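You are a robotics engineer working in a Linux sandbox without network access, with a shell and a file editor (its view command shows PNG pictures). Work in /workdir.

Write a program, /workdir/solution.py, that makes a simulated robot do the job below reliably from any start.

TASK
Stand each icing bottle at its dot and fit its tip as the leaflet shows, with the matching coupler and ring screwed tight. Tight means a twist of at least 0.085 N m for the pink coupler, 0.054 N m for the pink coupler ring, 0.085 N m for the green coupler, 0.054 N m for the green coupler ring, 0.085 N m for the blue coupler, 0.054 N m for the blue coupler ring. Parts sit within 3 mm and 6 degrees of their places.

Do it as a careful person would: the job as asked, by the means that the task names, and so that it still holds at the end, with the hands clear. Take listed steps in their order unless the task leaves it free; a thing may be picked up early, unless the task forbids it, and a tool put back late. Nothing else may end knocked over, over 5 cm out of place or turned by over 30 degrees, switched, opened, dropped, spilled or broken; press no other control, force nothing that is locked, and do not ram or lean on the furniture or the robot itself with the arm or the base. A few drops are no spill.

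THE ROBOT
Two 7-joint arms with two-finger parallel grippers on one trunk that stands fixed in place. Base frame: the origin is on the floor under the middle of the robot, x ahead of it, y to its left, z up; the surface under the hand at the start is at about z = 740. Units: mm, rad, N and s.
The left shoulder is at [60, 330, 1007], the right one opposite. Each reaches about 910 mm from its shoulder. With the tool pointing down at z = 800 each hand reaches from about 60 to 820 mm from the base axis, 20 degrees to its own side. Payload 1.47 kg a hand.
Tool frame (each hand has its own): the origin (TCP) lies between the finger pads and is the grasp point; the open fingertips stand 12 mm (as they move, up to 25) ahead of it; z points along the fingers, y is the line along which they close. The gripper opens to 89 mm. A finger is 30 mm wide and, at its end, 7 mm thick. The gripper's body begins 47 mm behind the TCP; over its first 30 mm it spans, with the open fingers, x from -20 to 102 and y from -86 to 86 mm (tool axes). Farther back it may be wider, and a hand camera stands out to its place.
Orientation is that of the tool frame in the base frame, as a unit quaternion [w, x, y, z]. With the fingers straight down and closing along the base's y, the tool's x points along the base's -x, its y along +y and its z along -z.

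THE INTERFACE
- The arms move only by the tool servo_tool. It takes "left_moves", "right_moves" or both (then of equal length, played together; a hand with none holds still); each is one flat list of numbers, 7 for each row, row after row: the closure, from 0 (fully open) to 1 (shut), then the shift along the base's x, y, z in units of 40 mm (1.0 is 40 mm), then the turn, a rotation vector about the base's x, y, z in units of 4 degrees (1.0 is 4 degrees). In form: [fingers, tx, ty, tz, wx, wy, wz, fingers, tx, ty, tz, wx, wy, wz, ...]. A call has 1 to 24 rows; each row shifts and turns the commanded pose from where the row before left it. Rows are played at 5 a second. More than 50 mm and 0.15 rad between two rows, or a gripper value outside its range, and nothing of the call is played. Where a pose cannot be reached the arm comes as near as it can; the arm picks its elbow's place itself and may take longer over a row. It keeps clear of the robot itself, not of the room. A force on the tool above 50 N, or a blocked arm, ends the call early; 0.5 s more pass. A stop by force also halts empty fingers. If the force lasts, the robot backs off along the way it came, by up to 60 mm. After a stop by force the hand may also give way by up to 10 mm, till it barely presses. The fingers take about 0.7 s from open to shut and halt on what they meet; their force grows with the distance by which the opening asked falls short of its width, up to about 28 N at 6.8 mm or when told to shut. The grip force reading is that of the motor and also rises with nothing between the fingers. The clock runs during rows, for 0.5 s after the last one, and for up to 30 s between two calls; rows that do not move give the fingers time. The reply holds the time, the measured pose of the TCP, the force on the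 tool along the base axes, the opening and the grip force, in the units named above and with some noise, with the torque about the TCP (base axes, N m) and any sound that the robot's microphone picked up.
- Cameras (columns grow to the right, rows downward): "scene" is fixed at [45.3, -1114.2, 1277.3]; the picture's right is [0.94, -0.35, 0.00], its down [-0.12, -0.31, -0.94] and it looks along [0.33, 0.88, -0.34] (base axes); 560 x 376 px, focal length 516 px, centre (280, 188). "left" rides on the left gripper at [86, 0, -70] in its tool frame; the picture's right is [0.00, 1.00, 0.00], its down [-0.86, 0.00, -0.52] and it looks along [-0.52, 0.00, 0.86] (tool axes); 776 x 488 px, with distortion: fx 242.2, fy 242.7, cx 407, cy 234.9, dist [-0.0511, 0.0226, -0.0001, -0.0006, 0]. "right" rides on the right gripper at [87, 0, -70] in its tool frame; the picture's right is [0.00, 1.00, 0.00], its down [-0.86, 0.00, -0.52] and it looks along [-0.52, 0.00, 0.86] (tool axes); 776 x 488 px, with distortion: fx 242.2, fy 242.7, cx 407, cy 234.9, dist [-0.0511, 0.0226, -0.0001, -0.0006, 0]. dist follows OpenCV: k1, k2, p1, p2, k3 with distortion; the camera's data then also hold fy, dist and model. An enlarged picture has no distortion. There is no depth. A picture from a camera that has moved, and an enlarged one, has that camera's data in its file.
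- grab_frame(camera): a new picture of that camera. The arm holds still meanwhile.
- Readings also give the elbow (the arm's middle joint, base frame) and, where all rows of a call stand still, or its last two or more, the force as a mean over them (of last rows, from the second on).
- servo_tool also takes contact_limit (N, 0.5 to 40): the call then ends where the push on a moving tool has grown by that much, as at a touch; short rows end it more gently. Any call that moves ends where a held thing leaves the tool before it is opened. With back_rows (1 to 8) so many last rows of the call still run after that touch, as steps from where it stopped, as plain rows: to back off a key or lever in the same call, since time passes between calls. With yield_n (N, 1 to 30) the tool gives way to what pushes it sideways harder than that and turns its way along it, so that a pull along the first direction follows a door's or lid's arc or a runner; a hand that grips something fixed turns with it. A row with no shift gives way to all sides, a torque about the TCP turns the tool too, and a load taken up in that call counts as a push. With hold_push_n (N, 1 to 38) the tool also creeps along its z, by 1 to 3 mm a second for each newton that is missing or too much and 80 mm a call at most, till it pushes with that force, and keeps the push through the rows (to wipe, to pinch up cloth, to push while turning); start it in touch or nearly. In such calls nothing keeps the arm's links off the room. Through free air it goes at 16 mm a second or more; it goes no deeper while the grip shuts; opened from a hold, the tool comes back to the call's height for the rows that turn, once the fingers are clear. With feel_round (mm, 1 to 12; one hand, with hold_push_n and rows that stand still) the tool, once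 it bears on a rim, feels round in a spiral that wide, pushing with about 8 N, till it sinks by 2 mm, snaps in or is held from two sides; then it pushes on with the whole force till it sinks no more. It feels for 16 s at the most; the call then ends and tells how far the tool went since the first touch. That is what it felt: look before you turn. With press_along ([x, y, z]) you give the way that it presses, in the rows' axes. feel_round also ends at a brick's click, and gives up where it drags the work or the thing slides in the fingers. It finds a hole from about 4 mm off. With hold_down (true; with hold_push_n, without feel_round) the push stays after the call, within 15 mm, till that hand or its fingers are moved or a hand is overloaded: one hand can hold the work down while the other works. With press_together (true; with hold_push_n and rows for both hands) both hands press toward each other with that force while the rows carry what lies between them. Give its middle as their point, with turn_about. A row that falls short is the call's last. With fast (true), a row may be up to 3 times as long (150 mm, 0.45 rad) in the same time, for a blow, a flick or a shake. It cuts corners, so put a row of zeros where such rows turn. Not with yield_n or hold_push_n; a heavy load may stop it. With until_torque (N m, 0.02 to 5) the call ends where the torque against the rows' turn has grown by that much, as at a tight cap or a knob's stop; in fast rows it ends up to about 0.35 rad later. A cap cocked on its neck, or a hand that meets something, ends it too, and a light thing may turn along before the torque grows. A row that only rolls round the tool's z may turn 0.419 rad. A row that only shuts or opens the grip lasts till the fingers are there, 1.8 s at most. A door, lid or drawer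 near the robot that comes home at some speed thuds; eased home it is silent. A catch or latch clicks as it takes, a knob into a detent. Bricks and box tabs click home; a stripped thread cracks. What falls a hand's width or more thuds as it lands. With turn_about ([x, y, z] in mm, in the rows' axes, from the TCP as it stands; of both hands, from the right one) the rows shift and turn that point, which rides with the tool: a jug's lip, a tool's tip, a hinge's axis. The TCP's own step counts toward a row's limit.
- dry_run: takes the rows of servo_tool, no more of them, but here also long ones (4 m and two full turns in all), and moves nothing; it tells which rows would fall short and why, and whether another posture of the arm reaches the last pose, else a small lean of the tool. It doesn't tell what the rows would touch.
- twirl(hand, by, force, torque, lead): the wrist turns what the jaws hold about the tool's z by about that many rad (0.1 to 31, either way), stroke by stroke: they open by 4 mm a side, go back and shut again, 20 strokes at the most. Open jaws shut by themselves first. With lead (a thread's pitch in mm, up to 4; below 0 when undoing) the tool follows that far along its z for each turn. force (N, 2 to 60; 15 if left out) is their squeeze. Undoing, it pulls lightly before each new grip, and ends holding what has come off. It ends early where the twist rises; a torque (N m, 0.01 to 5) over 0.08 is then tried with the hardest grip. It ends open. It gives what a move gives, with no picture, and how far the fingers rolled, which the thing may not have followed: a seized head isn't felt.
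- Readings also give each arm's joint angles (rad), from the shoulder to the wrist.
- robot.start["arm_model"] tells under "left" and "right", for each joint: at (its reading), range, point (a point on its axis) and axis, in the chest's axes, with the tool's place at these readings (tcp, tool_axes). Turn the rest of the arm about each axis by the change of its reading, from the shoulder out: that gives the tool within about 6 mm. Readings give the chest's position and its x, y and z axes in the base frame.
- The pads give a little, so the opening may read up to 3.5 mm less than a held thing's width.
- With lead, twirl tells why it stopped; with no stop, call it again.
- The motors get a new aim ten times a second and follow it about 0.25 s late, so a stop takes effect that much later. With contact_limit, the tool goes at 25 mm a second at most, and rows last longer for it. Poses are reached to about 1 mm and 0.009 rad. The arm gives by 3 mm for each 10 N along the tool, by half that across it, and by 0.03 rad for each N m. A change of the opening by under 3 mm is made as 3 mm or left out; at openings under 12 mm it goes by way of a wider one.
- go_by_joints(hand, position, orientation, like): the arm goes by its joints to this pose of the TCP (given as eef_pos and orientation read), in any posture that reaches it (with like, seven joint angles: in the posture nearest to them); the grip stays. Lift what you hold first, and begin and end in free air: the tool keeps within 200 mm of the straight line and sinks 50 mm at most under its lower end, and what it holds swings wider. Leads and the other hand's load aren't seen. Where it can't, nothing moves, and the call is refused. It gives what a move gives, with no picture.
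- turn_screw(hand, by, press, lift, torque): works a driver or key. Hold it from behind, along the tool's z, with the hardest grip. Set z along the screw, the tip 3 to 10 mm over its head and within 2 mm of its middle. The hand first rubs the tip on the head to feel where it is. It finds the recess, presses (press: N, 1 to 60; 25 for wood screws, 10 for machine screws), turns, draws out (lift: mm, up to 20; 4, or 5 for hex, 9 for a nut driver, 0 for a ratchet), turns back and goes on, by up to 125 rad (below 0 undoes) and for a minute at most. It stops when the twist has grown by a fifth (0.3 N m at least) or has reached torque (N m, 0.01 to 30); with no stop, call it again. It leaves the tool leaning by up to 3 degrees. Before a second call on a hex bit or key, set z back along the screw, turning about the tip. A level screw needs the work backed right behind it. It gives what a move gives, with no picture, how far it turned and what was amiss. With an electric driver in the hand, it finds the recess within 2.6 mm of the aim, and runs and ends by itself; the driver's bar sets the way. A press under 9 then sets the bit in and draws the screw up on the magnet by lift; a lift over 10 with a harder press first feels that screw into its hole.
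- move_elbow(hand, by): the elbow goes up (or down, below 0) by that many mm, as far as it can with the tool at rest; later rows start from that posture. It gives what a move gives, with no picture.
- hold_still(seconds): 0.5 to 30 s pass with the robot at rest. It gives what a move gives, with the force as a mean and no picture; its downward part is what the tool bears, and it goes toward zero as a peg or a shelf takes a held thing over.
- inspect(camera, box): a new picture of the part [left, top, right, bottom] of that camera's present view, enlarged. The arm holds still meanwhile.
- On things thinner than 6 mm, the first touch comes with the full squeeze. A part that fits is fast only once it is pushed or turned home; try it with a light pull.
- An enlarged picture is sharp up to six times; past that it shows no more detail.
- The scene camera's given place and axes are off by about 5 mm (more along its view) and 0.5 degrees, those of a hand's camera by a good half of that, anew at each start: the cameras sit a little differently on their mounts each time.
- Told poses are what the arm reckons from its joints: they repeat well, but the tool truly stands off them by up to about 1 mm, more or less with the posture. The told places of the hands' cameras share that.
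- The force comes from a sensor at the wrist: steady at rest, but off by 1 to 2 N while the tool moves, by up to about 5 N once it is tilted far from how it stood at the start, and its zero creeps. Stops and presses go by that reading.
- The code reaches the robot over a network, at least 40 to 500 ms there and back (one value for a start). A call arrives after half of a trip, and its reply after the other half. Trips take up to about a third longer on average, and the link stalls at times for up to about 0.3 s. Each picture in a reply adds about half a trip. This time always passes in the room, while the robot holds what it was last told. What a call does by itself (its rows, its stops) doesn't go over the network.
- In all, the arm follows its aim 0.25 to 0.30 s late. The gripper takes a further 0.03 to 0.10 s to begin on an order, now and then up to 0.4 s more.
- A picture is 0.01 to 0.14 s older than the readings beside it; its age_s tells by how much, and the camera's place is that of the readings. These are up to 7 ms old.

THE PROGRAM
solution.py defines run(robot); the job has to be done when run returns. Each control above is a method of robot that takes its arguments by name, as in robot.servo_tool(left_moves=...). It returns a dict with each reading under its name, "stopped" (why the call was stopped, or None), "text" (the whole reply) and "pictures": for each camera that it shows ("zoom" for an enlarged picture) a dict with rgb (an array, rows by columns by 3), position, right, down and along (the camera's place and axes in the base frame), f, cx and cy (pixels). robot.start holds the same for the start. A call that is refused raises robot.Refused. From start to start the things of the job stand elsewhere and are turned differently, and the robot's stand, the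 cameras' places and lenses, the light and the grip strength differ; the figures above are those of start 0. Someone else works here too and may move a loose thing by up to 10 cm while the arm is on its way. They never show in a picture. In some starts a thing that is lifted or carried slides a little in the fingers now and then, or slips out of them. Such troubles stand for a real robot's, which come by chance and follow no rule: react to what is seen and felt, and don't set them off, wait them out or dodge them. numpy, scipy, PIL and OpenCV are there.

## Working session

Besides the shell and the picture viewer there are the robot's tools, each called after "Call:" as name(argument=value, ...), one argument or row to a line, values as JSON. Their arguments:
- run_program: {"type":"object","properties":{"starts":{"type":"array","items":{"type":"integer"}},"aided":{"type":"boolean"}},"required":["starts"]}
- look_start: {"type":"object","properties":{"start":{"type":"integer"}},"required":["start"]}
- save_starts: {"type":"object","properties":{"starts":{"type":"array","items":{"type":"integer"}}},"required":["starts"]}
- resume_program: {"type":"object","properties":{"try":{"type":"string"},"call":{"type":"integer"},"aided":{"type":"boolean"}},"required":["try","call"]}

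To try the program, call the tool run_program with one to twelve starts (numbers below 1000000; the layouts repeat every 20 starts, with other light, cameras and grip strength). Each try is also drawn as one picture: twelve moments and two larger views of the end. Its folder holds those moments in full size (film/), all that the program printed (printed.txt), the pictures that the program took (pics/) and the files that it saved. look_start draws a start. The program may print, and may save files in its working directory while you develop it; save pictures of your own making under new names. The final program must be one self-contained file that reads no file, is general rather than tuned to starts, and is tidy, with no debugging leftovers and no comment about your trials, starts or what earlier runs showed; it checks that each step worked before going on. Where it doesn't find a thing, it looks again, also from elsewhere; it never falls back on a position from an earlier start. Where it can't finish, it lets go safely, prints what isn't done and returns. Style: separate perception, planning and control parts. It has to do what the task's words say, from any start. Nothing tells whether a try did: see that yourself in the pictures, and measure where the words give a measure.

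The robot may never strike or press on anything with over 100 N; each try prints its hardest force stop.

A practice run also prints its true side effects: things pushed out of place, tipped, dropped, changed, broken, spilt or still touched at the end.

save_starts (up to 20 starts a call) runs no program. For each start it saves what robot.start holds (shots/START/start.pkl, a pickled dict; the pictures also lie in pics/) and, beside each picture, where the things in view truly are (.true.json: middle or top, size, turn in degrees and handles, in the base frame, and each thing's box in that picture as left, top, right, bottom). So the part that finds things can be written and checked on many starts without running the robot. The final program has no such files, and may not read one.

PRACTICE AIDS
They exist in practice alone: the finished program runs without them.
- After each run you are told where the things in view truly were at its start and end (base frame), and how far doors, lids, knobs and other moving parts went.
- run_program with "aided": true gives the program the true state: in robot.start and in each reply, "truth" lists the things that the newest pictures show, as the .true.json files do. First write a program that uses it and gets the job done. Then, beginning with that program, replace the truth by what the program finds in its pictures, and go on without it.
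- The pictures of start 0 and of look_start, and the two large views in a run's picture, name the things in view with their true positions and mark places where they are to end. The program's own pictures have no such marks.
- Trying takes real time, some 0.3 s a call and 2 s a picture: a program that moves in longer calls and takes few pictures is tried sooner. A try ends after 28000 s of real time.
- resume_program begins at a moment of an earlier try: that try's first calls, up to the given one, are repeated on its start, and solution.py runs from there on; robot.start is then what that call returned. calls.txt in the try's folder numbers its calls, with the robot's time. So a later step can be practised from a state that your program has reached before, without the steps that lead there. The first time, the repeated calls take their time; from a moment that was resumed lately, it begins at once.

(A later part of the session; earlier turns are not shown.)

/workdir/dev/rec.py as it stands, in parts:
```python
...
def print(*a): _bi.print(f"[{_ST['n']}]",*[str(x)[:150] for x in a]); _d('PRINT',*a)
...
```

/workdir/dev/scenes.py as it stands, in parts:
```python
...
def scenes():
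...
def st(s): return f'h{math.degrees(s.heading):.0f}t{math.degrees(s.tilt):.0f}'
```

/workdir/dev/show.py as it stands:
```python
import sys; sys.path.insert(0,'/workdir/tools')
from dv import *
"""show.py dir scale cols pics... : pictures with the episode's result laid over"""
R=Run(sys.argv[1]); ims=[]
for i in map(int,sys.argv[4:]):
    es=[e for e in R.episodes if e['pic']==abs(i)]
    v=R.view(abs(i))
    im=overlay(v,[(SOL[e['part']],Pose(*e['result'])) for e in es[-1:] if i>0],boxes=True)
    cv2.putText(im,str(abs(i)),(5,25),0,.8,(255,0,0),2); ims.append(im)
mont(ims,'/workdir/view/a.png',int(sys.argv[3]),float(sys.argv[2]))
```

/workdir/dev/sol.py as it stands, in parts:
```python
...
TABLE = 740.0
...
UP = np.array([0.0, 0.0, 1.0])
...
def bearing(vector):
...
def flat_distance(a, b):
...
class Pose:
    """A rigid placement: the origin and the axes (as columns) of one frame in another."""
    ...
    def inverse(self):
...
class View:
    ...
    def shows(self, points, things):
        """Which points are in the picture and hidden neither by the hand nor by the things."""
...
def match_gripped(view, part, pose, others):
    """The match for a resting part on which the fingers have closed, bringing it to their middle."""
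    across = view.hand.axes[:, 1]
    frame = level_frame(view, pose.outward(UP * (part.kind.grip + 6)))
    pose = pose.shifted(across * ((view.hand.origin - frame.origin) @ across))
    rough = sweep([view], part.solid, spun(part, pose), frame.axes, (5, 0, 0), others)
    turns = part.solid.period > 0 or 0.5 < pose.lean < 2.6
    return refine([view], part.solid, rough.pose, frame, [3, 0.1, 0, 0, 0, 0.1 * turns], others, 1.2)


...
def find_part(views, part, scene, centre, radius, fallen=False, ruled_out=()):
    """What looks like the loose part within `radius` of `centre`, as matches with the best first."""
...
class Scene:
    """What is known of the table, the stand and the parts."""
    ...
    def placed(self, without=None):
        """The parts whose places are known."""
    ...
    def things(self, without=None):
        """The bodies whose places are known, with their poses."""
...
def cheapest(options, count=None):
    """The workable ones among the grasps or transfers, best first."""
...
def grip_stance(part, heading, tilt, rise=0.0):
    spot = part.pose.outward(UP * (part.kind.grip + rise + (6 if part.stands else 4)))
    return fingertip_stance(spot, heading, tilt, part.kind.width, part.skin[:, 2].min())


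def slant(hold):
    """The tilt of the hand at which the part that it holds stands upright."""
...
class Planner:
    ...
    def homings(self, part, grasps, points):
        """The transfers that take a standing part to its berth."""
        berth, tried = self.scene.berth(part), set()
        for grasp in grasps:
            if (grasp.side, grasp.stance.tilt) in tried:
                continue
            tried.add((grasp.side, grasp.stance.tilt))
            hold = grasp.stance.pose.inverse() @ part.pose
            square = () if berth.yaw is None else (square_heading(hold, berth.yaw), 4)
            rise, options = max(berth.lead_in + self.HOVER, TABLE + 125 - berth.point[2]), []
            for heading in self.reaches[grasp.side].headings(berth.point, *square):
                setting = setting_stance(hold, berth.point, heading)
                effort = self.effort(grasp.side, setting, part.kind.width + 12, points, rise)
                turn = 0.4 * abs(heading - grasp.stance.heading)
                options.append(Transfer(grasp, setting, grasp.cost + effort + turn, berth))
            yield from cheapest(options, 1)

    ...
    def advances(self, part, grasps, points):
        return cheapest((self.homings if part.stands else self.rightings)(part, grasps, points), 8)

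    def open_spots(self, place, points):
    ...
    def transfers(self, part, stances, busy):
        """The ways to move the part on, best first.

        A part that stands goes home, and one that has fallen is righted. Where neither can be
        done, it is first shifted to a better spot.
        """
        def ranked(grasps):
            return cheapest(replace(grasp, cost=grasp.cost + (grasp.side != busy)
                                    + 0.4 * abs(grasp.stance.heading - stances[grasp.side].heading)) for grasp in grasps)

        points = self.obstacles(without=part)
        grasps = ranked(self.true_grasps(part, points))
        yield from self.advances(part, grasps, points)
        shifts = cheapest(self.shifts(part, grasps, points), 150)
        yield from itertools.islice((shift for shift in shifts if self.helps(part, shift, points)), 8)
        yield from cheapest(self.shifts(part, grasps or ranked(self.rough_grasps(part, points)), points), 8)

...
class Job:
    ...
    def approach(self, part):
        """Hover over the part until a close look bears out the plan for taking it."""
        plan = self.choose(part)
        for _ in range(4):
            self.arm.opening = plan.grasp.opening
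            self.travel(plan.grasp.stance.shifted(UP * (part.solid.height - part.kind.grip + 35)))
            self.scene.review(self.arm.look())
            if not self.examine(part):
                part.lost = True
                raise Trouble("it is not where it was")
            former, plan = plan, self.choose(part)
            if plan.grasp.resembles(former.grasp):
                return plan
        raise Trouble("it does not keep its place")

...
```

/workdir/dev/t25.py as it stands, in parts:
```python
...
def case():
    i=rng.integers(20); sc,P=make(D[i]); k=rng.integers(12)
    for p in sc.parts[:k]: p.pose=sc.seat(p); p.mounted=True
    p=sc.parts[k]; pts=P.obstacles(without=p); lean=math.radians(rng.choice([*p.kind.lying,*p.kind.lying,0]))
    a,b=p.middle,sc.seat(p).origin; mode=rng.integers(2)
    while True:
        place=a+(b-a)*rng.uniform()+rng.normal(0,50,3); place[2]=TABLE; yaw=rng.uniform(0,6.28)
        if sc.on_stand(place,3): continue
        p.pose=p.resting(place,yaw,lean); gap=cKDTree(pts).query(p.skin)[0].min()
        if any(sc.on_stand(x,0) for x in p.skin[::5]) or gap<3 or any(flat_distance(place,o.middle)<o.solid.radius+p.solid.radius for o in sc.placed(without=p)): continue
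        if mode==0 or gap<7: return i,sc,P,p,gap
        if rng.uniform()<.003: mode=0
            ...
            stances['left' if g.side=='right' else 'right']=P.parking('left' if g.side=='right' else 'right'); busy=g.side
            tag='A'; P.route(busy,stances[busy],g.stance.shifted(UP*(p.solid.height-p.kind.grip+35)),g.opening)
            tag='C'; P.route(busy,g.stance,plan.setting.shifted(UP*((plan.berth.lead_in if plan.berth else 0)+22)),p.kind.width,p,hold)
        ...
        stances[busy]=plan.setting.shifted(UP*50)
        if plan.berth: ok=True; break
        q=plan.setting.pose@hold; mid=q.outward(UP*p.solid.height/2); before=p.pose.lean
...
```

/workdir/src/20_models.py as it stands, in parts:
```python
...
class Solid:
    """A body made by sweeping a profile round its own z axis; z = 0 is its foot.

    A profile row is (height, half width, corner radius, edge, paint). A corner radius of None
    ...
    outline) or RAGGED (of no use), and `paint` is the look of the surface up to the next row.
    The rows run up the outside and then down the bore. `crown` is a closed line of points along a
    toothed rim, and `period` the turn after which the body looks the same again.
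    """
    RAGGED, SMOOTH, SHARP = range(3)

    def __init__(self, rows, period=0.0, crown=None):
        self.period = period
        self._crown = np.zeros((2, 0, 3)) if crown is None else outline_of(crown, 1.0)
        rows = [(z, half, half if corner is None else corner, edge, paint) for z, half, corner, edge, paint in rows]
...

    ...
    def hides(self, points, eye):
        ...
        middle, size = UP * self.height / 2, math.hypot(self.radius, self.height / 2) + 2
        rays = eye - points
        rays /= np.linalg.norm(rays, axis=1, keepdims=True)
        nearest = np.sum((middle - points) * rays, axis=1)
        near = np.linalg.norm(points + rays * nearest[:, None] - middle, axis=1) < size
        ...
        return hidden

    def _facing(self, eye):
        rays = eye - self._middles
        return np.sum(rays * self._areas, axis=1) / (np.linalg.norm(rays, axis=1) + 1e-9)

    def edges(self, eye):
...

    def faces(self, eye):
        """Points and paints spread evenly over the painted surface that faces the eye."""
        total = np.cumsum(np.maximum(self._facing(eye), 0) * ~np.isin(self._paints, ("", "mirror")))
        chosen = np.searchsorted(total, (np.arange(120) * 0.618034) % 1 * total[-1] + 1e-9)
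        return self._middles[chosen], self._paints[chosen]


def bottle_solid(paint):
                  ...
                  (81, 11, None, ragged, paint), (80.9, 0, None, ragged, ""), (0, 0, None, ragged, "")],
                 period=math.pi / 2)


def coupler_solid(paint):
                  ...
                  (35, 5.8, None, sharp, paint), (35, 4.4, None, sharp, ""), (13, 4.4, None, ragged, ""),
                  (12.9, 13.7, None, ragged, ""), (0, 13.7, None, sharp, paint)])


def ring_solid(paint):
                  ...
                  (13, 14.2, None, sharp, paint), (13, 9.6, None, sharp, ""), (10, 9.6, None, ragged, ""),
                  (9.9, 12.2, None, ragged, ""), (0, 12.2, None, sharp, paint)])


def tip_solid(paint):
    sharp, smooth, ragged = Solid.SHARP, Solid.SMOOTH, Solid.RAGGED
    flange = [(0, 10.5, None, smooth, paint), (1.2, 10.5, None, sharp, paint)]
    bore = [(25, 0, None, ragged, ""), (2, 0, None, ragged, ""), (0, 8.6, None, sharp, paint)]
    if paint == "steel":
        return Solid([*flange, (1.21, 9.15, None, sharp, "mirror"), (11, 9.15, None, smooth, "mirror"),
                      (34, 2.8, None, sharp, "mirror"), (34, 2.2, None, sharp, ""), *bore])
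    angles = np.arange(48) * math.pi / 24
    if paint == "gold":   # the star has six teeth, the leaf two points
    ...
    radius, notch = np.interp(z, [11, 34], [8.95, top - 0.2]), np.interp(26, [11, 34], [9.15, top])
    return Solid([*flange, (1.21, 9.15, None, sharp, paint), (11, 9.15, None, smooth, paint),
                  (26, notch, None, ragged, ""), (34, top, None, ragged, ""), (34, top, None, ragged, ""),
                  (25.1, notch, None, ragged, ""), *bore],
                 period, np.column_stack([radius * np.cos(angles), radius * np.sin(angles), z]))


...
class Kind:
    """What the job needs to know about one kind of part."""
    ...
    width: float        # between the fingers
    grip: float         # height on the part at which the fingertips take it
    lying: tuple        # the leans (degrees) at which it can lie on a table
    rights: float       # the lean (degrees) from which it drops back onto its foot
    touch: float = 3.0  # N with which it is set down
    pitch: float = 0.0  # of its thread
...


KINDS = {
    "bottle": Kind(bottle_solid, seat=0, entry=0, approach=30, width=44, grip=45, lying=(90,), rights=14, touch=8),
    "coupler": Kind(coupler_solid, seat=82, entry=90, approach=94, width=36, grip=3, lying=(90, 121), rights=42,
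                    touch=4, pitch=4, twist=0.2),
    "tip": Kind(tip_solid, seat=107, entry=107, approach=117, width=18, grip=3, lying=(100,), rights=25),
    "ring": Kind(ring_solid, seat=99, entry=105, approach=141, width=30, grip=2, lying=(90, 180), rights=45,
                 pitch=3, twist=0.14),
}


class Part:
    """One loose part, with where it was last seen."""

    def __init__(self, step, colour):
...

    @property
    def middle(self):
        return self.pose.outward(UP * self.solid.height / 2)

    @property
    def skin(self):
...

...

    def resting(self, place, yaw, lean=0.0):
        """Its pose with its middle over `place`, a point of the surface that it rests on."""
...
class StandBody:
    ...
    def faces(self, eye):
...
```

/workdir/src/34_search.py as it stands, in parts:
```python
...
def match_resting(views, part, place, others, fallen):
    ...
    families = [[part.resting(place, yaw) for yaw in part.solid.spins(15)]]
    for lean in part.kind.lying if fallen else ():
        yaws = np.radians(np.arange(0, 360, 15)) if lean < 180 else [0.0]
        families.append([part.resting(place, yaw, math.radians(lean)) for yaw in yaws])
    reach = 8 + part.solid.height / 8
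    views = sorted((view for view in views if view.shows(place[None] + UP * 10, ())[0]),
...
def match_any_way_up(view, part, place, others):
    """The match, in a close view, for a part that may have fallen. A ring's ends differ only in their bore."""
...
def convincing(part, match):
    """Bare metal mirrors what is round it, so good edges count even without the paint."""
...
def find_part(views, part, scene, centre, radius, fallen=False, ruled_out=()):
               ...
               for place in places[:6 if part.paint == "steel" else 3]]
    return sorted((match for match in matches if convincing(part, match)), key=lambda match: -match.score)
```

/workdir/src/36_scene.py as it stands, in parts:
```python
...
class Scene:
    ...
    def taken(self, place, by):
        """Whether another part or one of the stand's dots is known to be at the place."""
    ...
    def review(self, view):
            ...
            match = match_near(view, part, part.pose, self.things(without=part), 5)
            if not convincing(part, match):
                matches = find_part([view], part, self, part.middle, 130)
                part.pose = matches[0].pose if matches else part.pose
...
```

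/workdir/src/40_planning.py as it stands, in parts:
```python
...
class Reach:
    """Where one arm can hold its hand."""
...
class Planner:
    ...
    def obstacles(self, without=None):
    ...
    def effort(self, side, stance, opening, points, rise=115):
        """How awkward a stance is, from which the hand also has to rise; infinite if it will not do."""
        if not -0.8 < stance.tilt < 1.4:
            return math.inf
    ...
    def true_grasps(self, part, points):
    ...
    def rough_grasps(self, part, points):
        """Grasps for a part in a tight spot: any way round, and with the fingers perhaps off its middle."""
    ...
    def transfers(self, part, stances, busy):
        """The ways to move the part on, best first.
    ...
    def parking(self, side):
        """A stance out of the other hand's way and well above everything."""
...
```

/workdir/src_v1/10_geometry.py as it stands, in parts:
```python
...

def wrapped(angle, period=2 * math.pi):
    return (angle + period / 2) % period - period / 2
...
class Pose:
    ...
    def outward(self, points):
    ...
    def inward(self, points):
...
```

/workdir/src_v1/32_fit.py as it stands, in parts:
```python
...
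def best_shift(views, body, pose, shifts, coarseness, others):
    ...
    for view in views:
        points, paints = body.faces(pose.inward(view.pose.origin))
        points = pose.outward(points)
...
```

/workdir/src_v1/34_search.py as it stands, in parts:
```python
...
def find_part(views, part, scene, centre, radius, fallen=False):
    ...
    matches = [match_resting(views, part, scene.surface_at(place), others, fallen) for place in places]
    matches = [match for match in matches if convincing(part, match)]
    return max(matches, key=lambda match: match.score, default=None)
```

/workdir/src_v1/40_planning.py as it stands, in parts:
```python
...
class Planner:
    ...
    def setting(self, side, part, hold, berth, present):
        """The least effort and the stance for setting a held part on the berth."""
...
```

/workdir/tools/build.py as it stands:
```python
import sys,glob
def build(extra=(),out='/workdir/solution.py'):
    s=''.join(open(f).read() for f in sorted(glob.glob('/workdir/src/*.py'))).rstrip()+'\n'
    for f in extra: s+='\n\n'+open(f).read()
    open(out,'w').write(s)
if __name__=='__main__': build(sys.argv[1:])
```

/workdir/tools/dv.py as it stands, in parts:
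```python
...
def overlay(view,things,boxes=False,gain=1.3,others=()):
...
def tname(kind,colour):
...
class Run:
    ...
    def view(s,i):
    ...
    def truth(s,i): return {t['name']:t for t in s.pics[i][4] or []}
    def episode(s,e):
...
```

```bash
cd /workdir && for r in 436 439; do grep -nE "steel" runs/021_start$r/detail.txt | sed -E "s/ +/ /g" | cut -c1-170 | sed -n 2,26p; done
```

```text
270:[716 1220s] choose steel tip right [ 636.8 -167.7 768. ] h31 t0 o36 true=True -> [634.7 16.5 881. ] h31 t0 home=True c15.1 cpu 0.2
271:[719 1224s] match_near steel tip pic 176 e0.60 p0.99 s0.63 moved [ 0.6 -0.1 0. ] [0. 0. 0.] err [ 0.6 -0.5 0. ] tilt 0
272:[720 1224s] choose steel tip right [ 637.2 -167.3 768. ] h31 t0 o36 true=True -> [634.7 16.5 881. ] h31 t0 home=True c15.0 cpu 0.3
273:[725 1231s] match_gripped steel tip pic 177 e0.49 p0.72 s0.53 moved [-0.5 -0.3 -0. ] [0. 0. 0.] err [ 0.1 -0.8 0. ] tilt 1
274:[729 1239s] PRINT steel tip: DEV DROP 0
279:[739 1249s] match_seated steel tip pic 183 e0.21 p0.00 s0.57 moved [0. 2.3 5. ] [0. 0. 0.] err [-190.4 16.1 -118.4] tilt 106
280:[739 1249s] check_stand pink coupler gold tip copper tip blue coupler steel tip cpu 0.8
281:[743 1258s] match_near steel tip pic 185 e0.27 p0.00 s0.52 moved [ 0. 5.3 -0. ] [-0. 0. 0.8] err [-198.4 -132.6 -37.3] tilt 106
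282:[743 1258s] match_near steel tip pic 185 e0.11 p0.00 s0.26 moved [-0.7 2.7 -0. ] [0. 0. 0.] err [-203.7 -118.6 -46.3] tilt 106
283:[747 1269s] match_near steel tip pic 187 e0.32 p0.98 s0.79 moved [ 2. -7. -0.] [ 0. 0. -4.3] err [14.9 -6.3 -0.9] tilt 106
284:[747 1269s] match_near steel tip pic 187 e0.31 p1.00 s0.80 moved [0.6 1.2 0. ] [-0. -0. 2.2] err [15.8 -6.5 -0.9] tilt 106
285:[747 1269s] search steel tip [ 628.2 -160.7 748. ] lean 100 truth [[619.0, -174.0, 747.0], 106] cpu 3.0
286:[748 1269s] choose steel tip right [ 620.3 -166.6 768.7] h37 t0 o36 true=True -> [451.5 -95.1 768.7] h-30 t0 home=False c13.6 cpu 0.2
287:[751 1271s] match_near steel tip pic 189 e0.23 p0.94 s0.80 moved [ 0.6 -3.8 -0. ] [-0. -0. 3.9] err [15.9 -7.9 -0.9] tilt 106
288:[751 1271s] match_near steel tip pic 189 e0.27 p1.00 s0.78 moved [ 0.7 -0.1 0. ] [-0. -0. 0.6] err [16. -5.3 -0.9] tilt 106
289:[751 1271s] PRINT steel tip: it is not where it was
294:[758 1276s] match_seated steel tip pic 195 e0.20 p0.00 s0.57 moved [0.1 2.2 4.8] [-0. 0. 0.] err [-190.5 15.9 -118.4] tilt 106
295:[758 1276s] check_stand pink coupler gold tip copper tip blue coupler steel tip cpu 0.8
296:[762 1284s] match_near steel tip pic 197 e0.28 p0.98 s0.79 moved [1.5 3.2 0. ] [ 0. -0. -3.] err [16.2 -4.9 -0.9] tilt 106
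297:[762 1284s] match_near steel tip pic 197 e0.29 p1.00 s0.80 moved [0.2 0.1 0. ] [-0. 0. 0.1] err [16.4 -5. -0.9] tilt 106
298:[766 1292s] match_near steel tip pic 199 e0.25 p0.01 s1.00 moved [6.2 4.1 0. ] [ 0. 0. -0.2] err [ 21.8 -210.2 -1.2] tilt 106
299:[766 1292s] match_near steel tip pic 199 e0.24 p0.01 s1.00 moved [-0.1 0. -0. ] [-0. -0. 0.5] err [ 21.6 -210.3 -1.2] tilt 106
300:[773 1306s] match_near steel tip pic 202 e0.24 p0.00 s1.00 moved [ 3.7 -3.3 0. ] [ 0. 0. -1.5] err [ 35.1 -130.5 -36.9] tilt 106
301:[773 1306s] match_near steel tip pic 202 e0.14 p0.08 s1.00 moved [-0.1 0. -0. ] [-0. -0. 0.3] err [ 19.1 -135.9 -37. ] tilt 106
302:[778 1320s] match_near steel tip pic 204 e0.18 p0.78 s0.62 moved [-9.6 -2.4 -0.1] [0. 0. 0.] err [294.4 479.3 -8.5] tilt 106
286:[724 1397s] choose steel tip right [ 719.6 -151.2 770.3] h45 t15 o36 true=True -> [569.6 143.7 883.3] h43 t15 home=True c17.7 cpu 0.2
287:[727 1402s] match_near steel tip pic 184 e0.64 p1.00 s0.62 moved [-0.8 -0.1 -0.2] [0. 0. 0.] err [-0.1 0.4 -0. ] tilt 0
288:[728 1402s] choose steel tip right [ 716.5 -162.3 770.3] h29 t15 o36 true=True -> [569.3 144.1 883.3] h28 t15 home=True c17.4 cpu 0.2
289:[733 1411s] match_gripped steel tip pic 185 e0.63 p0.83 s0.46 moved [-0.2 0. -0.1] [0. 0. 0.] err [-0.3 0.4 -0.1] tilt 0
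290:[737 1419s] PRINT steel tip: DEV DROP 0
295:[746 1425s] match_seated steel tip pic 191 e0.22 p0.00 s0.60 moved [-0.2 2.1 3.5] [0. 0. 0.] err [-100.6 -284. -118.6] tilt 106
296:[746 1425s] check_stand gold tip green coupler copper tip blue coupler steel tip cpu 0.7
297:[750 1436s] match_near steel tip pic 193 e0.17 p0.97 s0.77 moved [ 3.7 -1.5 -0. ] [-0. 0. -1.2] err [16.4 3.3 -1. ] tilt 106
298:[750 1436s] match_near steel tip pic 193 e0.22 p1.00 s0.78 moved [-0.2 1.2 0. ] [ 0. -0. 1.2] err [18.5 -5. -1. ] tilt 106
299:[752 1442s] match_near steel tip pic 194 e0.34 p0.00 s0.67 moved [ 1.4 3.8 -0. ] [-0. -0. -6.8] err [-145.3 -55.4 -0.7] tilt 106
300:[752 1442s] match_near steel tip pic 194 e0.10 p0.17 s1.00 moved [-0.6 0.4 0. ] [0. 0. 1.7] err [-141. -58.9 -36.7] tilt 106
301:[759 1461s] match_near steel tip pic 197 e0.00 p0.00 s0.00 moved [ 0.7 -5.3 -0. ] [0. 0. 1.6] err [-122.7 -269.4 0.2] tilt 106
302:[759 1461s] match_near steel tip pic 197 e0.29 p0.00 s0.38 moved [ 0.2 -1.2 -0. ] [0. 0. 0.3] err [-122.6 -261.8 -35.8] tilt 106
304:[766 1479s] match_near steel tip pic 200 e0.10 p0.34 s0.80 moved [ 7.5 0.9 -0. ] [ 0. -0. 1.6] err [-151.3 555.9 -0.4] tilt 106
305:[766 1479s] match_near steel tip pic 200 e0.28 p0.68 s1.00 moved [-0.1 0.1 0. ] [ 0. -0. 1.1] err [-161.8 548.1 -0.4] tilt 106
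307:[769 1484s] match_near steel tip pic 201 e0.18 p0.69 s0.64 moved [-7.4 -2.3 -0. ] [0. 0. 0.] err [122. 540. -8.4] tilt 106
308:[769 1484s] match_near steel tip pic 201 e0.13 p0.75 s0.66 moved [1.4 0.1 0. ] [0. 0. 0.] err [115.3 538.4 -8.4] tilt 106
309:[774 1498s] match_near steel tip pic 203 e0.22 p0.87 s0.79 moved [-6.9 5.4 0. ] [ 0. -0. 1.8] err [16.8 -3.6 -1. ] tilt 106
310:[774 1498s] match_near steel tip pic 203 e0.24 p1.00 s0.77 moved [ 0.8 0.6 -0. ] [-0. 0. -0.6] err [19.4 1.8 -1. ] tilt 106
312:[781 1512s] match_near steel tip pic 206 e0.15 p0.26 s0.85 moved [1.6 5.2 0. ] [-0. 0. -1.2] err [-122.5 628.4 0.5] tilt 106
313:[781 1512s] match_near steel tip pic 206 e0.24 p0.30 s0.62 moved [ 0. -1. -0.] [0. 0. 0.] err [-131.9 626.4 -8.5] tilt 106
314:[787 1529s] match_near steel tip pic 209 e0.07 p0.00 s0.76 moved [ 1.2 -8.3 0. ] [0. 0. 0.] err [ 29.3 -128.4 -9.9] tilt 106
315:[787 1529s] match_near steel tip pic 209 e0.15 p0.00 s0.58 moved [-0. -0. 0.] [-0. -0. -0.6] err [ 27.6 -132.4 -0.9] tilt 106
318:[797 1556s] match_near steel tip pic 212 e0.09 p0.00 s0.24 moved [-7.3 8.7 -0. ] [0. 0. 0.] err [ 43.2 -362.6 -8.8] tilt 106
319:[797 1556s] match_near steel tip pic 212 e0.07 p0.00 s0.28 moved [ 2.1 -3. 0. ] [0. 0. 0.] err [ 42.1 -360.6 -8.8] tilt 106
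```

```bash
cd /workdir && python dev/show.py runs/021_start436 0.6 2 -186 -187 -189 187 && cp view/a.png view/b.png && python dev/show.py runs/021_start439 0.6 2 -192 -193 -203 193
```

```text
(no output)
```

View /workdir/view/b.png

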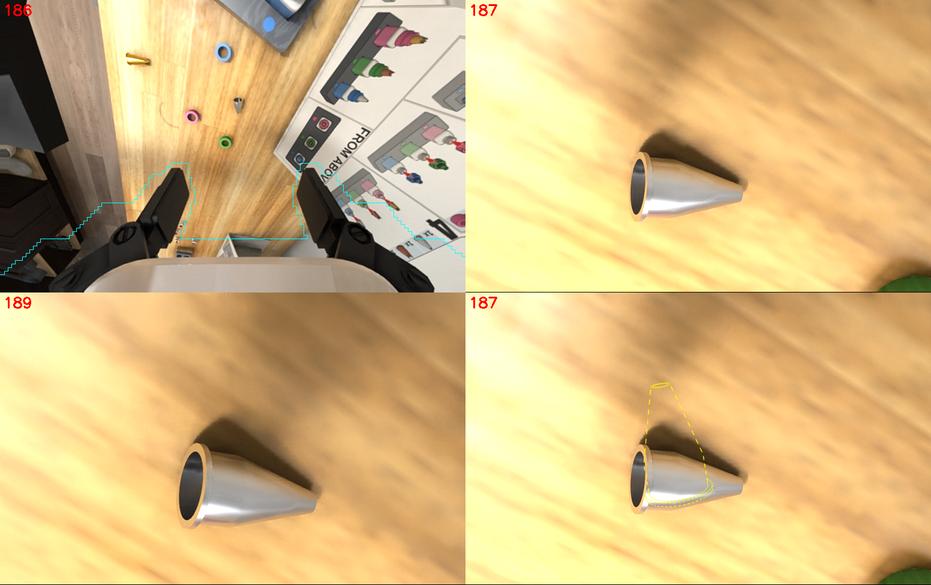

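View /workdir/view/a.png

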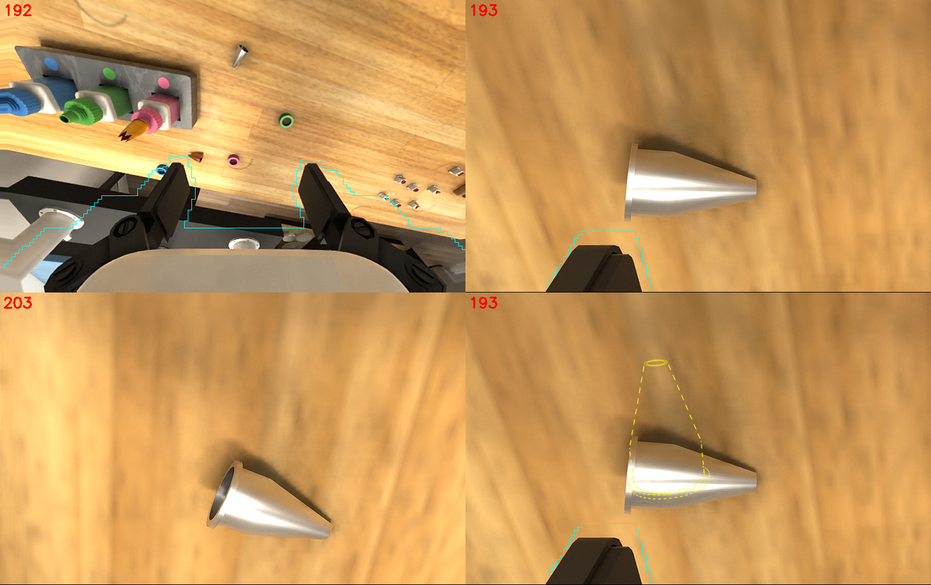

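```bash
cd /workdir && cp -r src src_v2 && python - <<'EOF'
import re
def sub(f,a,b,n=1):
    s=open(f).read(); assert s.count(a)>=1,(f,a); assert n==0 or s.count(a)==n,(f,a,s.count(a)); open(f,'w').write(s.replace(a,b))
M='src/20_models.py'
sub(M,'''    def faces(self, eye):
        """Points and paints spread evenly over the painted surface that faces the eye."""
        total = np.cumsum(np.maximum(self._facing(eye), 0) * ~np.isin(self._paints, ("", "mirror")))
''','''    def faces(self, eye, up):
        """Points and paints spread evenly over the painted surface that faces the eye.

        Steel has a look of its own only where it mirrors what is above the table.
        """
        rays, normals = unit(eye - self._middles), unit(self._areas)
        skyward = 2 * np.sum(rays * normals, axis=1) * (normals @ up) - rays @ up > 0.1
        painted = (self._paints != "") & ((self._paints != "steel") | skyward)
        total = np.cumsum(np.maximum(self._facing(eye), 0) * painted)
''')
sub(M,'''        rays = eye - self._middles
        return np.sum(rays * self._areas, axis=1) / (np.linalg.norm(rays, axis=1) + 1e-9)
''','''        return np.sum(unit(eye - self._middles) * self._areas, axis=1)
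''')
sub(M,'''        rays = eye - points
        rays /= np.linalg.norm(rays, axis=1, keepdims=True)
''','''        rays = unit(eye - points)
''')
sub(M,'''    def faces(self, eye):
        return self._dots''','''    def faces(self, eye, up):
        return self._dots''')
sub(M,'''        return Solid([*flange, (1.21, 9.15, None, sharp, "mirror"), (11, 9.15, None, smooth, "mirror"),
                      (34, 2.8, None, sharp, "mirror"), (34, 2.2, None, sharp, ""), *bore])
''','''        return Solid([*skirt, (34, 2.8, None, sharp, paint), (34, 2.2, None, sharp, ""), *bore], lying=(105.5,))
''')
sub(M,'''    flange = [(0, 10.5, None, smooth, paint), (1.2, 10.5, None, sharp, paint)]
''','''    skirt = [(0, 10.5, None, smooth, paint), (1.2, 10.5, None, sharp, paint),
             (1.21, 9.15, None, sharp, paint), (11, 9.15, None, smooth, paint)]
''')
sub(M,'''    return Solid([*flange, (1.21, 9.15, None, sharp, paint), (11, 9.15, None, smooth, paint),
                  (26, notch, None, ragged, ""), (34, top, None, ragged, ""), (34, top, None, ragged, ""),
                  (25.1, notch, None, ragged, ""), *bore],
                 period, np.column_stack([radius * np.cos(angles), radius * np.sin(angles), z]))
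''','''    return Solid([*skirt, (26, notch, None, ragged, ""), (34, top, None, ragged, ""), (34, top, None, ragged, ""),
                  (25.1, notch, None, ragged, ""), *bore], lying=(100.5,), period=period,
                 crown=np.column_stack([radius * np.cos(angles), radius * np.sin(angles), z]))
''')
sub(M,'''                 period=math.pi / 2)''','''                 lying=(90,), period=math.pi / 2)''')
sub(M,'''(0, 13.7, None, sharp, paint)])''','''(0, 13.7, None, sharp, paint)], lying=(90, 121))''')
sub(M,'''(0, 12.2, None, sharp, paint)])''','''(0, 12.2, None, sharp, paint)], lying=(90, 180))''')
sub(M,'''    def __init__(self, rows, period=0.0, crown=None):
        self.period = period
''','''    def __init__(self, rows, lying, period=0.0, crown=None):
        self.lying, self.period = np.radians(lying), period
''')
sub(M,'''    The rows run up the outside and then down the bore. `crown` is a closed line of points along a
    toothed rim, and `period` the turn after which the body looks the same again.
''','''    The rows run up the outside and then down the bore. `lying` gives the leans (degrees) at which
    the body can lie on a table, `period` the turn after which it looks the same again, and `crown`
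    a closed line of points along a toothed rim.
''')
sub(M,'''    lying: tuple        # the leans (degrees) at which it can lie on a table
    rights: float       # the lean (degrees) from which it drops back onto its foot
''','''    rights: float = 0   # the lean (degrees) from which it drops back onto its foot, if it does
''')
sub(M,'''grip=45, lying=(90,), rights=14''','''grip=45, rights=14''')
sub(M,'''grip=3, lying=(90, 121), rights=42,''','''grip=3, rights=42,''')
sub(M,'''grip=3, lying=(100,), rights=25),''','''grip=3),''')
sub(M,'''grip=2, lying=(90, 180), rights=45,
                 pitch=3''','''grip=2, rights=45, pitch=3''')
sub('src/10_geometry.py','''def wrapped(''','''def unit(vectors):
    return vectors / (np.linalg.norm(vectors, axis=-1, keepdims=True) + 1e-9)


def wrapped(''')
sub('src/32_fit.py','body.faces(pose.inward(view.pose.origin))','body.faces(pose.inward(view.pose.origin), pose.axes[2])')
S='src/34_search.py'
sub(S,'''    for lean in part.kind.lying if fallen else ():
        yaws = np.radians(np.arange(0, 360, 15)) if lean < 180 else [0.0]
        families.append([part.resting(place, yaw, math.radians(lean)) for yaw in yaws])
''','''    for lean in part.solid.lying if fallen else ():
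        yaws = np.radians(np.arange(0, 360, 15)) if lean < 3 else [0.0]
        families.append([part.resting(place, yaw, lean) for yaw in yaws])
''')
sub(S,'''    return sorted((match for match in matches if convincing(part, match)), key=lambda match: -match.score)
''','''    matches = [match for match in matches if convincing(part, match)
               and not scene.taken(match.pose.outward(UP * part.solid.height / 2), part)]
    return sorted(matches, key=lambda match: -match.score)
''')
sub('src/36_scene.py','''            if not convincing(part, match):
                matches''','''            if match.seen > 0.45 and not convincing(part, match):
                matches''')
EOF
sed -i 's/p\.kind\.lying/np.degrees(p.solid.lying)/g' dev/t25.py
cat > dev/t27.py <<'EOF'
import sys; sys.path.insert(0,'/workdir/tools')
from dv import *
R=Run(sys.argv[1]); name=sys.argv[2]
for i in map(int,sys.argv[3:]):
    e=[e for e in R.episodes if e['pic']==i][0]
    v,part,pose,others=R.episode(e); T=R.truth(i)[tname(*e['part'])]
    mid=lambda P:P.outward(UP*part.solid.height/2)
    c=mid(pose); m=match_any_way_up(v,part,np.array([*c[:2],TABLE]),others)
    print(i,f'e{m.edges:.2f} p{m.paint:.2f} s{m.seen:.2f}',mid(m.pose)-T['centre'],math.degrees(m.pose.lean),T['tilt'])
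EOF
python dev/t27.py runs/021_start436 s 187 189 197; python dev/t27.py runs/021_start439 s 193 203
```

```text
187 e0.54 p1.00 s1.00 [0.31 0.93 0.24] 105.5 106
189 e0.48 p1.00 s1.00 [0.25 1.14 0.24] 105.5 106
197 e0.49 p1.00 s1.00 [0.13 1.01 0.24] 105.5 106
193 e0.56 p1.00 s1.00 [ 0.15 -0.33  0.24] 105.5 106
203 e0.18 p1.00 s0.78 [14.43 -2.8   0.24] 105.5 106
```

```bash
cd /workdir && cat >> tools/dv.py <<'EOF'
def scene_of(R,e):
    sc=Scene(); sc.stand=R.stand
    for k,p in e['others']:
        if k is None: sc.stand_pose=Pose(*p)
        else: next(q for q in sc.parts if (q.step,q.colour)==k).pose=Pose(*p)
    return sc,next(q for q in sc.parts if (q.step,q.colour)==e['part'])
EOF
cat > dev/t28.py <<'EOF'
import sys; sys.path.insert(0,'/workdir/tools')
from dv import *
"""find a fallen part in every wide picture from a to b"""
R=Run(sys.argv[1]); a,b=map(int,sys.argv[2:4])
e=[e for e in R.episodes if e['pic']==a][0]; sc,part=scene_of(R,e); c=np.array(R.truth(a)[tname(*e['part'])]['centre'])
for i in range(a-1,b):
    if i not in R.pics or R.pics[i][1]['f']>250: continue
    v=R.view(i)
    if not v.shows(c[None],sc.things(part))[0]: continue
    t0=time.time(); ms=find_part([v],part,sc,c,300,True)
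    print(i,f'd{np.linalg.norm(v.pose.origin-c):.0f} h{v.pose.origin[2]-TABLE:.0f}',[f"{flat_distance(m.pose.outward(UP*part.solid.height/2),c):.0f}mm l{math.degrees(m.pose.lean):.0f} e{m.edges:.2f} p{m.paint:.2f}" for m in ms[:3]],round(time.time()-t0,1))
EOF
python dev/t28.py runs/021_start436 187 215; python dev/t28.py runs/021_start439 193 220
```

```text
186 d331 h322 ['1mm l106 e0.46 p0.96'] 1.3
192 d284 h291 ['2mm l106 e0.36 p0.82'] 1.2
195 d331 h321 ['2mm l106 e0.38 p0.58'] 1.2
196 d337 h322 ['2mm l106 e0.37 p0.98'] 1.2Traceback (most recent call last):
  File "/workdir/dev/t28.py", line 10, in <module>
    t0=time.time(); ms=find_part([v],part,sc,c,300,True)
                       ~~~~~~~~~^^^^^^^^^^^^^^^^^^^^^^^^
  File "/workdir/dev/sol.py", line 885, in find_part
    matches = [match_resting(views, part, scene.surface_at(place), others, fallen)
               ~~~~~~~~~~~~~^^^^^^^^^^^^^^^^^^^^^^^^^^^^^^^^^^^^^^^^^^^^^^^^^^^^^^
  File "/workdir/dev/sol.py", line 804, in match_resting
    rough = sweep(views, part.solid, poses, np.eye(3), (reach, reach, 0), others)
  File "/workdir/dev/sol.py", line 701, in sweep
    return max((best_shift(views, body, pose, shifts, 0.6 * step, others) for pose in poses), key=lambda m: m.score)
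  File "/workdir/dev/sol.py", line 701, in <genexpr>
    return max((best_shift(views, body, pose, shifts, 0.6 * step, others) for pose in poses), key=lambda m: m.score)
                ~~~~~~~~~~^^^^^^^^^^^^^^^^^^^^^^^^^^^^^^^^^^^^^^^^^^^^^^^
  File "/workdir/dev/sol.py", line 677, in best_shift
    points, paints = body.faces(pose.inward(view.pose.origin), pose.axes[2])
                     ~~~~~~~~~~^^^^^^^^^^^^^^^^^^^^^^^^^^^^^^^^^^^^^^^^^^^^^
  File "/workdir/dev/sol.py", line 252, in faces
    return self._middles[chosen], self._paints[chosen]
           ~~~~~~~~~~~~~^^^^^^^^
IndexError: index 912 is out of bounds for axis 0 with size 912
Traceback (most recent call last):
  File "/workdir/dev/t28.py", line 10, in <module>
    t0=time.time(); ms=find_part([v],part,sc,c,300,True)
                       ~~~~~~~~~^^^^^^^^^^^^^^^^^^^^^^^^
  File "/workdir/dev/sol.py", line 885, in find_part
    matches = [match_resting(views, part, scene.surface_at(place), others, fallen)
               ~~~~~~~~~~~~~^^^^^^^^^^^^^^^^^^^^^^^^^^^^^^^^^^^^^^^^^^^^^^^^^^^^^^
  File "/workdir/dev/sol.py", line 804, in match_resting
    rough = sweep(views, part.solid, poses, np.eye(3), (reach, reach, 0), others)
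  File "/workdir/dev/sol.py", line 701, in sweep
    return max((best_shift(views, body, pose, shifts, 0.6 * step, others) for pose in poses), key=lambda m: m.score)
  File "/workdir/dev/sol.py", line 701, in <genexpr>
    return max((best_shift(views, body, pose, shifts, 0.6 * step, others) for pose in poses), key=lambda m: m.score)
                ~~~~~~~~~~^^^^^^^^^^^^^^^^^^^^^^^^^^^^^^^^^^^^^^^^^^^^^^^
  File "/workdir/dev/sol.py", line 677, in best_shift
    points, paints = body.faces(pose.inward(view.pose.origin), pose.axes[2])
                     ~~~~~~~~~~^^^^^^^^^^^^^^^^^^^^^^^^^^^^^^^^^^^^^^^^^^^^^
  File "/workdir/dev/sol.py", line 252, in faces
    return self._middles[chosen], self._paints[chosen]
           ~~~~~~~~~~~~~^^^^^^^^
IndexError: index 912 is out of bounds for axis 0 with size 912
```

```bash
cd /workdir && python - <<'EOF'
s=open('src/20_models.py').read()
a="np.searchsorted(total, (np.arange(120) * 0.618034) % 1 * total[-1] + 1e-9)"
assert a in s
open('src/20_models.py','w').write(s.replace(a,"np.searchsorted(total, (np.arange(1, 121) * 0.618034) % 1 * total[-1])"))
EOF
python dev/t28.py runs/021_start436 187 215; python dev/t28.py runs/021_start439 193 220; cat dev/scenes.py dev/t24.py
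```

```text
186 d331 h322 ['1mm l106 e0.46 p0.96'] 1.2
188 d184 h167 ['2mm l106 e0.46 p1.00'] 0.9
196 d303 h293 ['1mm l106 e0.45 p0.90', '241mm l106 e0.51 p0.00', '189mm l106 e0.38 p0.00'] 1.2
198 d331 h323 ['1mm l106 e0.48 p0.94'] 1.2
200 d324 h322 ['282mm l106 e0.35 p0.52', '2mm l106 e0.50 p0.33', '213mm l106 e0.39 p0.43'] 1.2
201 d198 h172 ['3mm l106 e0.51 p0.94'] 1.1
203 d401 h332 ['1mm l106 e0.38 p1.00'] 1.0
206 d328 h260 ['1mm l106 e0.42 p1.00'] 1.0
209 d321 h321 ['2mm l106 e0.47 p0.17'] 0.8
211 d365 h271 ['3mm l106 e0.50 p0.97', '136mm l0 e0.54 p0.00'] 1.2
213 d540 h335 ['1mm l106 e0.41 p0.99', '291mm l106 e0.51 p0.05'] 1.2
214 d195 h171 ['2mm l106 e0.45 p1.00'] 1.1
192 d284 h291 ['2mm l106 e0.36 p0.82'] 1.2
195 d331 h321 ['2mm l106 e0.38 p0.58'] 1.2
196 d337 h322 ['2mm l106 e0.37 p0.98'] 1.2
198 d164 h171 ['1mm l106 e0.53 p0.80'] 0.8
199 d456 h332 ['2mm l106 e0.50 p0.85'] 1.2
202 d361 h261 ['23mm l106 e0.33 p0.99'] 1.0
204 d179 h170 [] 1.2
208 d428 h271 ['12mm l106 e0.36 p1.00'] 1.2
import sys; sys.path.insert(0,'/workdir/tools')
from dv import *
import os
def scenes():
    if not os.path.exists('/workdir/dev/scenes.pkl'):
        out=[]
        for f in survey_logs():
            S,cams,V,T=load_survey(f); A=V['left']+V['right']
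            sc=Scene(); sc.stand,sc.stand_pose=find_stand(A)
            for p in sc.parts: p.pose=tpose(T[tname(p.step,p.colour)])
            sc.map_table(A)
            out.append((list(sc.stand.places),(sc.stand_pose.origin,sc.stand_pose.axes),[(p.pose.origin,p.pose.axes) for p in sc.parts],sc.fixtures,sc.bare,sc.wall,{s:np.array(S['chest position'])+S['arm_model'][s]['point'][0] for s in cams}))
        pickle.dump(out,open('/workdir/dev/scenes.pkl','wb'))
    return pickle.load(open('/workdir/dev/scenes.pkl','rb'))
def make(d):
    sc=Scene(); sc.stand=StandBody(d[0]); sc.stand_pose=Pose(*d[1])
    for p,q in zip(sc.parts,d[2]): p.pose=Pose(*q)
    sc.fixtures,sc.bare,sc.wall=d[3:6]
    return sc,Planner(sc,{s:Reach(v) for s,v in d[6].items()})
def st(s): return f'h{math.degrees(s.heading):.0f}t{math.degrees(s.tilt):.0f}'
from scenes import *
for i,d in enumerate(scenes()):
    sc,P=make(d); stances={s:P.parking(s) for s in P.reaches}; busy='left'; out=[]; t1=time.time()
    for p in sc.parts:
        plan=next(P.transfers(p,stances,busy),None)
        if not plan or not plan.berth: out.append(p.name+' NOPLAN'); continue
        g=plan.grasp; n=''
        try:
            if g.side!=busy: P.route(busy,stances[busy],P.parking(busy),89); stances[busy]=P.parking(busy)
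            busy=g.side; hold=g.stance.pose.inverse()@p.pose
            r0=P.route(busy,stances[busy],g.stance.shifted(UP*70),g.opening)
            r=P.route(busy,g.stance,plan.setting.shifted(UP*(plan.berth.lead_in+22)),p.kind.width,p,hold); n='^'*(len(r)>3)+'`'*(len(r0)>3)
        except Trouble as e: n='NOROUTE'
        stances[busy]=plan.setting.shifted(UP*50)
        p.pose=sc.seat(p); p.mounted=True
        tw=P.twirling(p,busy,plan.setting)[0] if p.kind.pitch else busy
        out.append(f"{busy[0]}{math.degrees(g.stance.tilt):.0f}{'' if tw==busy else '>'}{n}{'n' if g.opening-p.kind.width<15 else ''}")
    bad=[s for s,x in list(P.stand_views('left'))+list(P.stand_views('right'))+[(s,x) for s in P.reaches for x in [P.parking(s),*P.lookouts(s)]] if P.reaches[s].spare(x)<=0]
    print(i,' '.join(out),bad,round(time.time()-t1,1),flush=True)
```

```bash
cd /workdir && cat > tools/ed.py <<'EOF'
def sub(f,a,b,n=1):
    import glob
    f=glob.glob('/workdir/src/'+f+'*')[0]
    s=open(f).read(); assert s.count(a)>=1,(f,a); assert n==0 or s.count(a)==n,(f,a,s.count(a)); open(f,'w').write(s.replace(a,b))
EOF
python - <<'EOF'
import sys; sys.path.insert(0,'tools')
from ed import sub
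sub('20','''    grip: float         # height on the part at which the fingertips take it
''','''    grips: tuple        # heights on the part at which the fingers close, as it stands and as it lies
''')
s=open('src/20_models.py').read()
a=s.index('KINDS = {'); b=s.index('class Part:')
s=s[:a]+'''KINDS = {
    "bottle": Kind(bottle_solid, seat=0, entry=0, approach=30, width=44, grips=(51, 49), rights=14, touch=8),
    "coupler": Kind(coupler_solid, seat=82, entry=90, approach=94, width=36, grips=(9, 7), rights=42,
                    touch=4, pitch=4, twist=0.2),
    "tip": Kind(tip_solid, seat=107, entry=107, approach=117, width=18, grips=(9, 11)),
    "ring": Kind(ring_solid, seat=99, entry=105, approach=141, width=30, grips=(8, 6), rights=45,
                 pitch=3, twist=0.14),
}


'''+s[b:]
open('src/20_models.py','w').write(s)
sub('20','''    def resting(self, place''','''    @property
    def grip(self):
        return self.kind.grips[not self.stands]

    def resting(self, place''')
sub('34','UP * (part.kind.grip + 6)','UP * part.grip')
sub('40','UP * (part.kind.grip + rise + (6 if part.stands else 4))','UP * (part.grip + rise)')
sub('60','part.solid.height - part.kind.grip + 35','part.solid.height - part.grip + 41')
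sub('40','''        """The transfers that take a standing part to its berth."""
        berth, tried = self.scene.berth(part), set()
        for grasp in grasps:
            if (grasp.side, grasp.stance.tilt) in tried:
                continue
            tried.add((grasp.side, grasp.stance.tilt))
            hold = grasp.stance.pose.inverse() @ part.pose
''','''        """The transfers that take a part to its berth; of grasps that hold it alike, only the best counts."""
        berth, tried = self.scene.berth(part), set()
        for grasp in grasps:
            hold = grasp.stance.pose.inverse() @ part.pose
            manner = grasp.side, round(math.degrees(slant(hold)) / 5)
            if manner in tried:
                continue
            tried.add(manner)
''')
sub('40','''        return cheapest((self.homings if part.stands else self.rightings)(part, grasps, points), 8)
''','''        direct = part.stands or not part.kind.rights
        return cheapest((self.homings if direct else self.rightings)(part, grasps, points), 8)
''')
sub('40','''        A part that stands goes home, and one that has fallen is righted. Where neither can be
        done, it is first shifted to a better spot.
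''','''        A part goes home at once if it stands, or if it is too top-heavy to be stood up on the
        table. Otherwise it is righted. Where neither can be done, it is first shifted to a better spot.
''')
EOF
sed -i 's/p.solid.height-p.kind.grip+35/p.solid.height-p.grip+41/; s/k=rng.integers(12)/k=rng.choice(eval(os.environ.get("K","range(12)")))/; s/if plan.berth: ok=True; break/if plan.berth: ok=True; out.append(f"H{busy[0]}{math.degrees(g.stance.tilt):.0f}>{math.degrees(plan.setting.tilt):.0f}"); break/' dev/t25.py
cd dev && K="[6,7,8]" python t25.py 1 30 v
```

```text
L9 copper tip [ 468. -226.] lean0 gap4 ['Hr60>60'] True 0.7
L8 copper tip [ 508. -393.] lean101 gap79 ['Hr60>-41'] True 0.1
L13 steel tip [509.  44.] lean0 gap4 ['Hr60>60'] True 0.6
L14 gold tip [ 496. -411.] lean101 gap6 ['Sr', 'Hr60>-41'] True 0.4
L19 gold tip [ 646. -115.] lean101 gap40 ['Sr', 'Hr60>-41'] True 0.5
L12 steel tip [660. -91.] lean0 gap4 ['Pr', 'Hr0>0'] True 1.7
L4 steel tip [515. 233.] lean106 gap5 ['Sl', 'Hl60>-46'] True 0.3
L6 gold tip [ 460. -207.] lean101 gap4 ['NOPLAN', "local [-25. -77.] yaw -80 true 0 rough 0 near [('blue ring', 28)] fix 230"] False 3.2
L1 steel tip [ 440. -184.] lean0 gap5 ['Hr60>60'] True 0.7
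L2 copper tip [ 662. -386.] lean101 gap47 ['Sr', 'Hr60>-41'] True 0.2
L17 steel tip [ 500. -340.] lean106 gap55 ['Hr60>-46'] True 0.1
L17 steel tip [ 600. -456.] lean0 gap61 ['Hr0>0'] True 0.2
L7 gold tip [ 606. -100.] lean101 gap55 ['Sr', 'Hr60>-41'] True 0.3
L7 steel tip [ 490. -148.] lean0 gap6 ['Hr60>60'] True 0.5
L6 gold tip [ 342. -191.] lean0 gap7 ['Hl0>0'] True 0.4
L5 gold tip [ 659. -173.] lean101 gap7 ['Pr', 'Hr60>-41'] True 1.1
L17 steel tip [ 537. -336.] lean0 gap60 ['Hr0>0'] True 0.3
L16 copper tip [681. -66.] lean101 gap6 ['Pr', 'Sr', 'Hr60>-41'] True 1.3
L6 gold tip [ 304. -109.] lean0 gap41 ['Hr0>0'] True 0.4
L12 steel tip [ 685. -330.] lean0 gap89 ['Hr0>0'] True 0.2
L4 gold tip [630. -21.] lean101 gap8 ['Pr', 'Sr', 'Hr60>-41'] True 2.0
L15 steel tip [578. -65.] lean106 gap5 ['Pr', 'Hr60>-46'] True 2.5
L13 steel tip [702. -49.] lean105 gap6 ['NOPLAN', 'local [  88. -273.] yaw 152 true 0 rough 0 near [] fix 16'] False 0.6
L3 copper tip [ 527. -268.] lean101 gap18 ['Pr', 'Hl60>-41'] True 1.5
L6 copper tip [ 565. -226.] lean101 gap30 ['Sr', 'Hr60>-41'] True 0.4
L10 copper tip [ 411. -257.] lean101 gap46 ['Sr', 'Hr60>-41'] True 0.5
L8 steel tip [ 488. -156.] lean0 gap5 ['Pr', 'Hr0>0'] True 5.0
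L4 copper tip [663. -51.] lean101 gap40 ['Sr', 'Hr60>-41'] True 0.3
L11 gold tip [ 524. -256.] lean101 gap23 ['Sr', 'Hl60>-41'] True 0.2
L2 copper tip [ 545. -137.] lean101 gap48 ['Sr', 'Hr60>-41'] True 0.2
Counter({'H': 11, 'SH': 10, 'PH': 5, 'Nl FAIL': 2, 'PSH': 2})
```

```bash
cd /workdir && sed -i 's/if not -0.8 < stance.tilt < 1.4:/if not -0.85 < stance.tilt < 1.4:/' src/40_planning.py && cat > dev/t29.py <<'EOF'
from scenes import *
d=sys.argv[1]; R=Run(d); key=tuple(sys.argv[2].split(','))
e=[e for e in R.episodes if e['part']==key and e['f']=='match_near' and 1.2<Pose(*e['result']).lean and R.pics[e['pic']][1]['f']>250 and e['score'][0]>.5][int(sys.argv[3])]
sc,p=scene_of(R,e); p.pose=Pose(*e['result']); D=scenes()[int(d.split('start')[1])%20]
sc.fixtures,sc.bare,sc.wall=D[3:6]; P=Planner(sc,{s:Reach(v) for s,v in D[6].items()})
pts=P.obstacles(without=p)
print(e['pic'],p.middle,'local',sc.stand_pose.inward(p.middle),'yaw',math.degrees(wrapped(bearing(p.pose.axes[:,2])-sc.stand_pose.yaw)),'gap',cKDTree(pts).query(p.skin)[0].min())
print([(o.name,sc.stand_pose.inward(o.middle).round()) for o in sc.placed(p) if flat_distance(o.middle,p.middle)<130])
T=cheapest(P.true_grasps(p,pts)); G=cheapest(P.rough_grasps(p,pts)); print(len(T),len(G))
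stances={s:P.parking(s) for s in P.reaches}
for t in itertools.islice(P.transfers(p,stances,'right'),3): print(t.grasp.side,st(t.grasp.stance),t.grasp.true,st(t.setting),t.setting.point,t.cost)
im=overlay(R.view(e['pic']-1),[(p.solid,p.pose)]); cv2.imwrite(f'/workdir/view/{d[-3:]}.png',im[...,::-1])
EOF
cd dev; python t29.py ../runs/021_start429 bottle,blue 0;  python t29.py ../runs/021_start427 bottle,blue 0; grep -E "PRINT|DRY" ../runs/021_start427/detail.txt | head -8 | cut -c1-200; cd ..; python tools/mont.py view/a.png 2 0.65 view/429.png view/427.png
```

```text
30 [ 488.47 -203.64  762.  ] local [40.18 71.8  22.  ] yaw 0.16838035761563577 gap 0.3873128595936981
[('green bottle', array([-0., 10., 53.])), ('steel tip', array([134., 142.,  17.]))]
0 0
30 [471.65  84.96 762.  ] local [-81.25 -80.67  22.  ] yaw 1.1800273716262455 gap 8.487123889502525
[('pink bottle', array([-85.,  10.,  53.])), ('green bottle', array([-0., 10., 53.])), ('pink coupler', array([-117., -176.,   18.]))]
0 0
[95 151s] PRINT blue bottle: DEV DROP 2
[107 174s] PRINT blue bottle: neither hand can take it
[112 183s] PRINT blue bottle: neither hand can take it
[115 183s] PRINT blue bottle: neither hand can take it
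[118 183s] PRINT blue bottle: neither hand can take it
[121 183s] PRINT blue bottle: neither hand can take it
[124 183s] PRINT blue bottle: neither hand can take it
[127 183s] PRINT blue bottle: neither hand can take it
```

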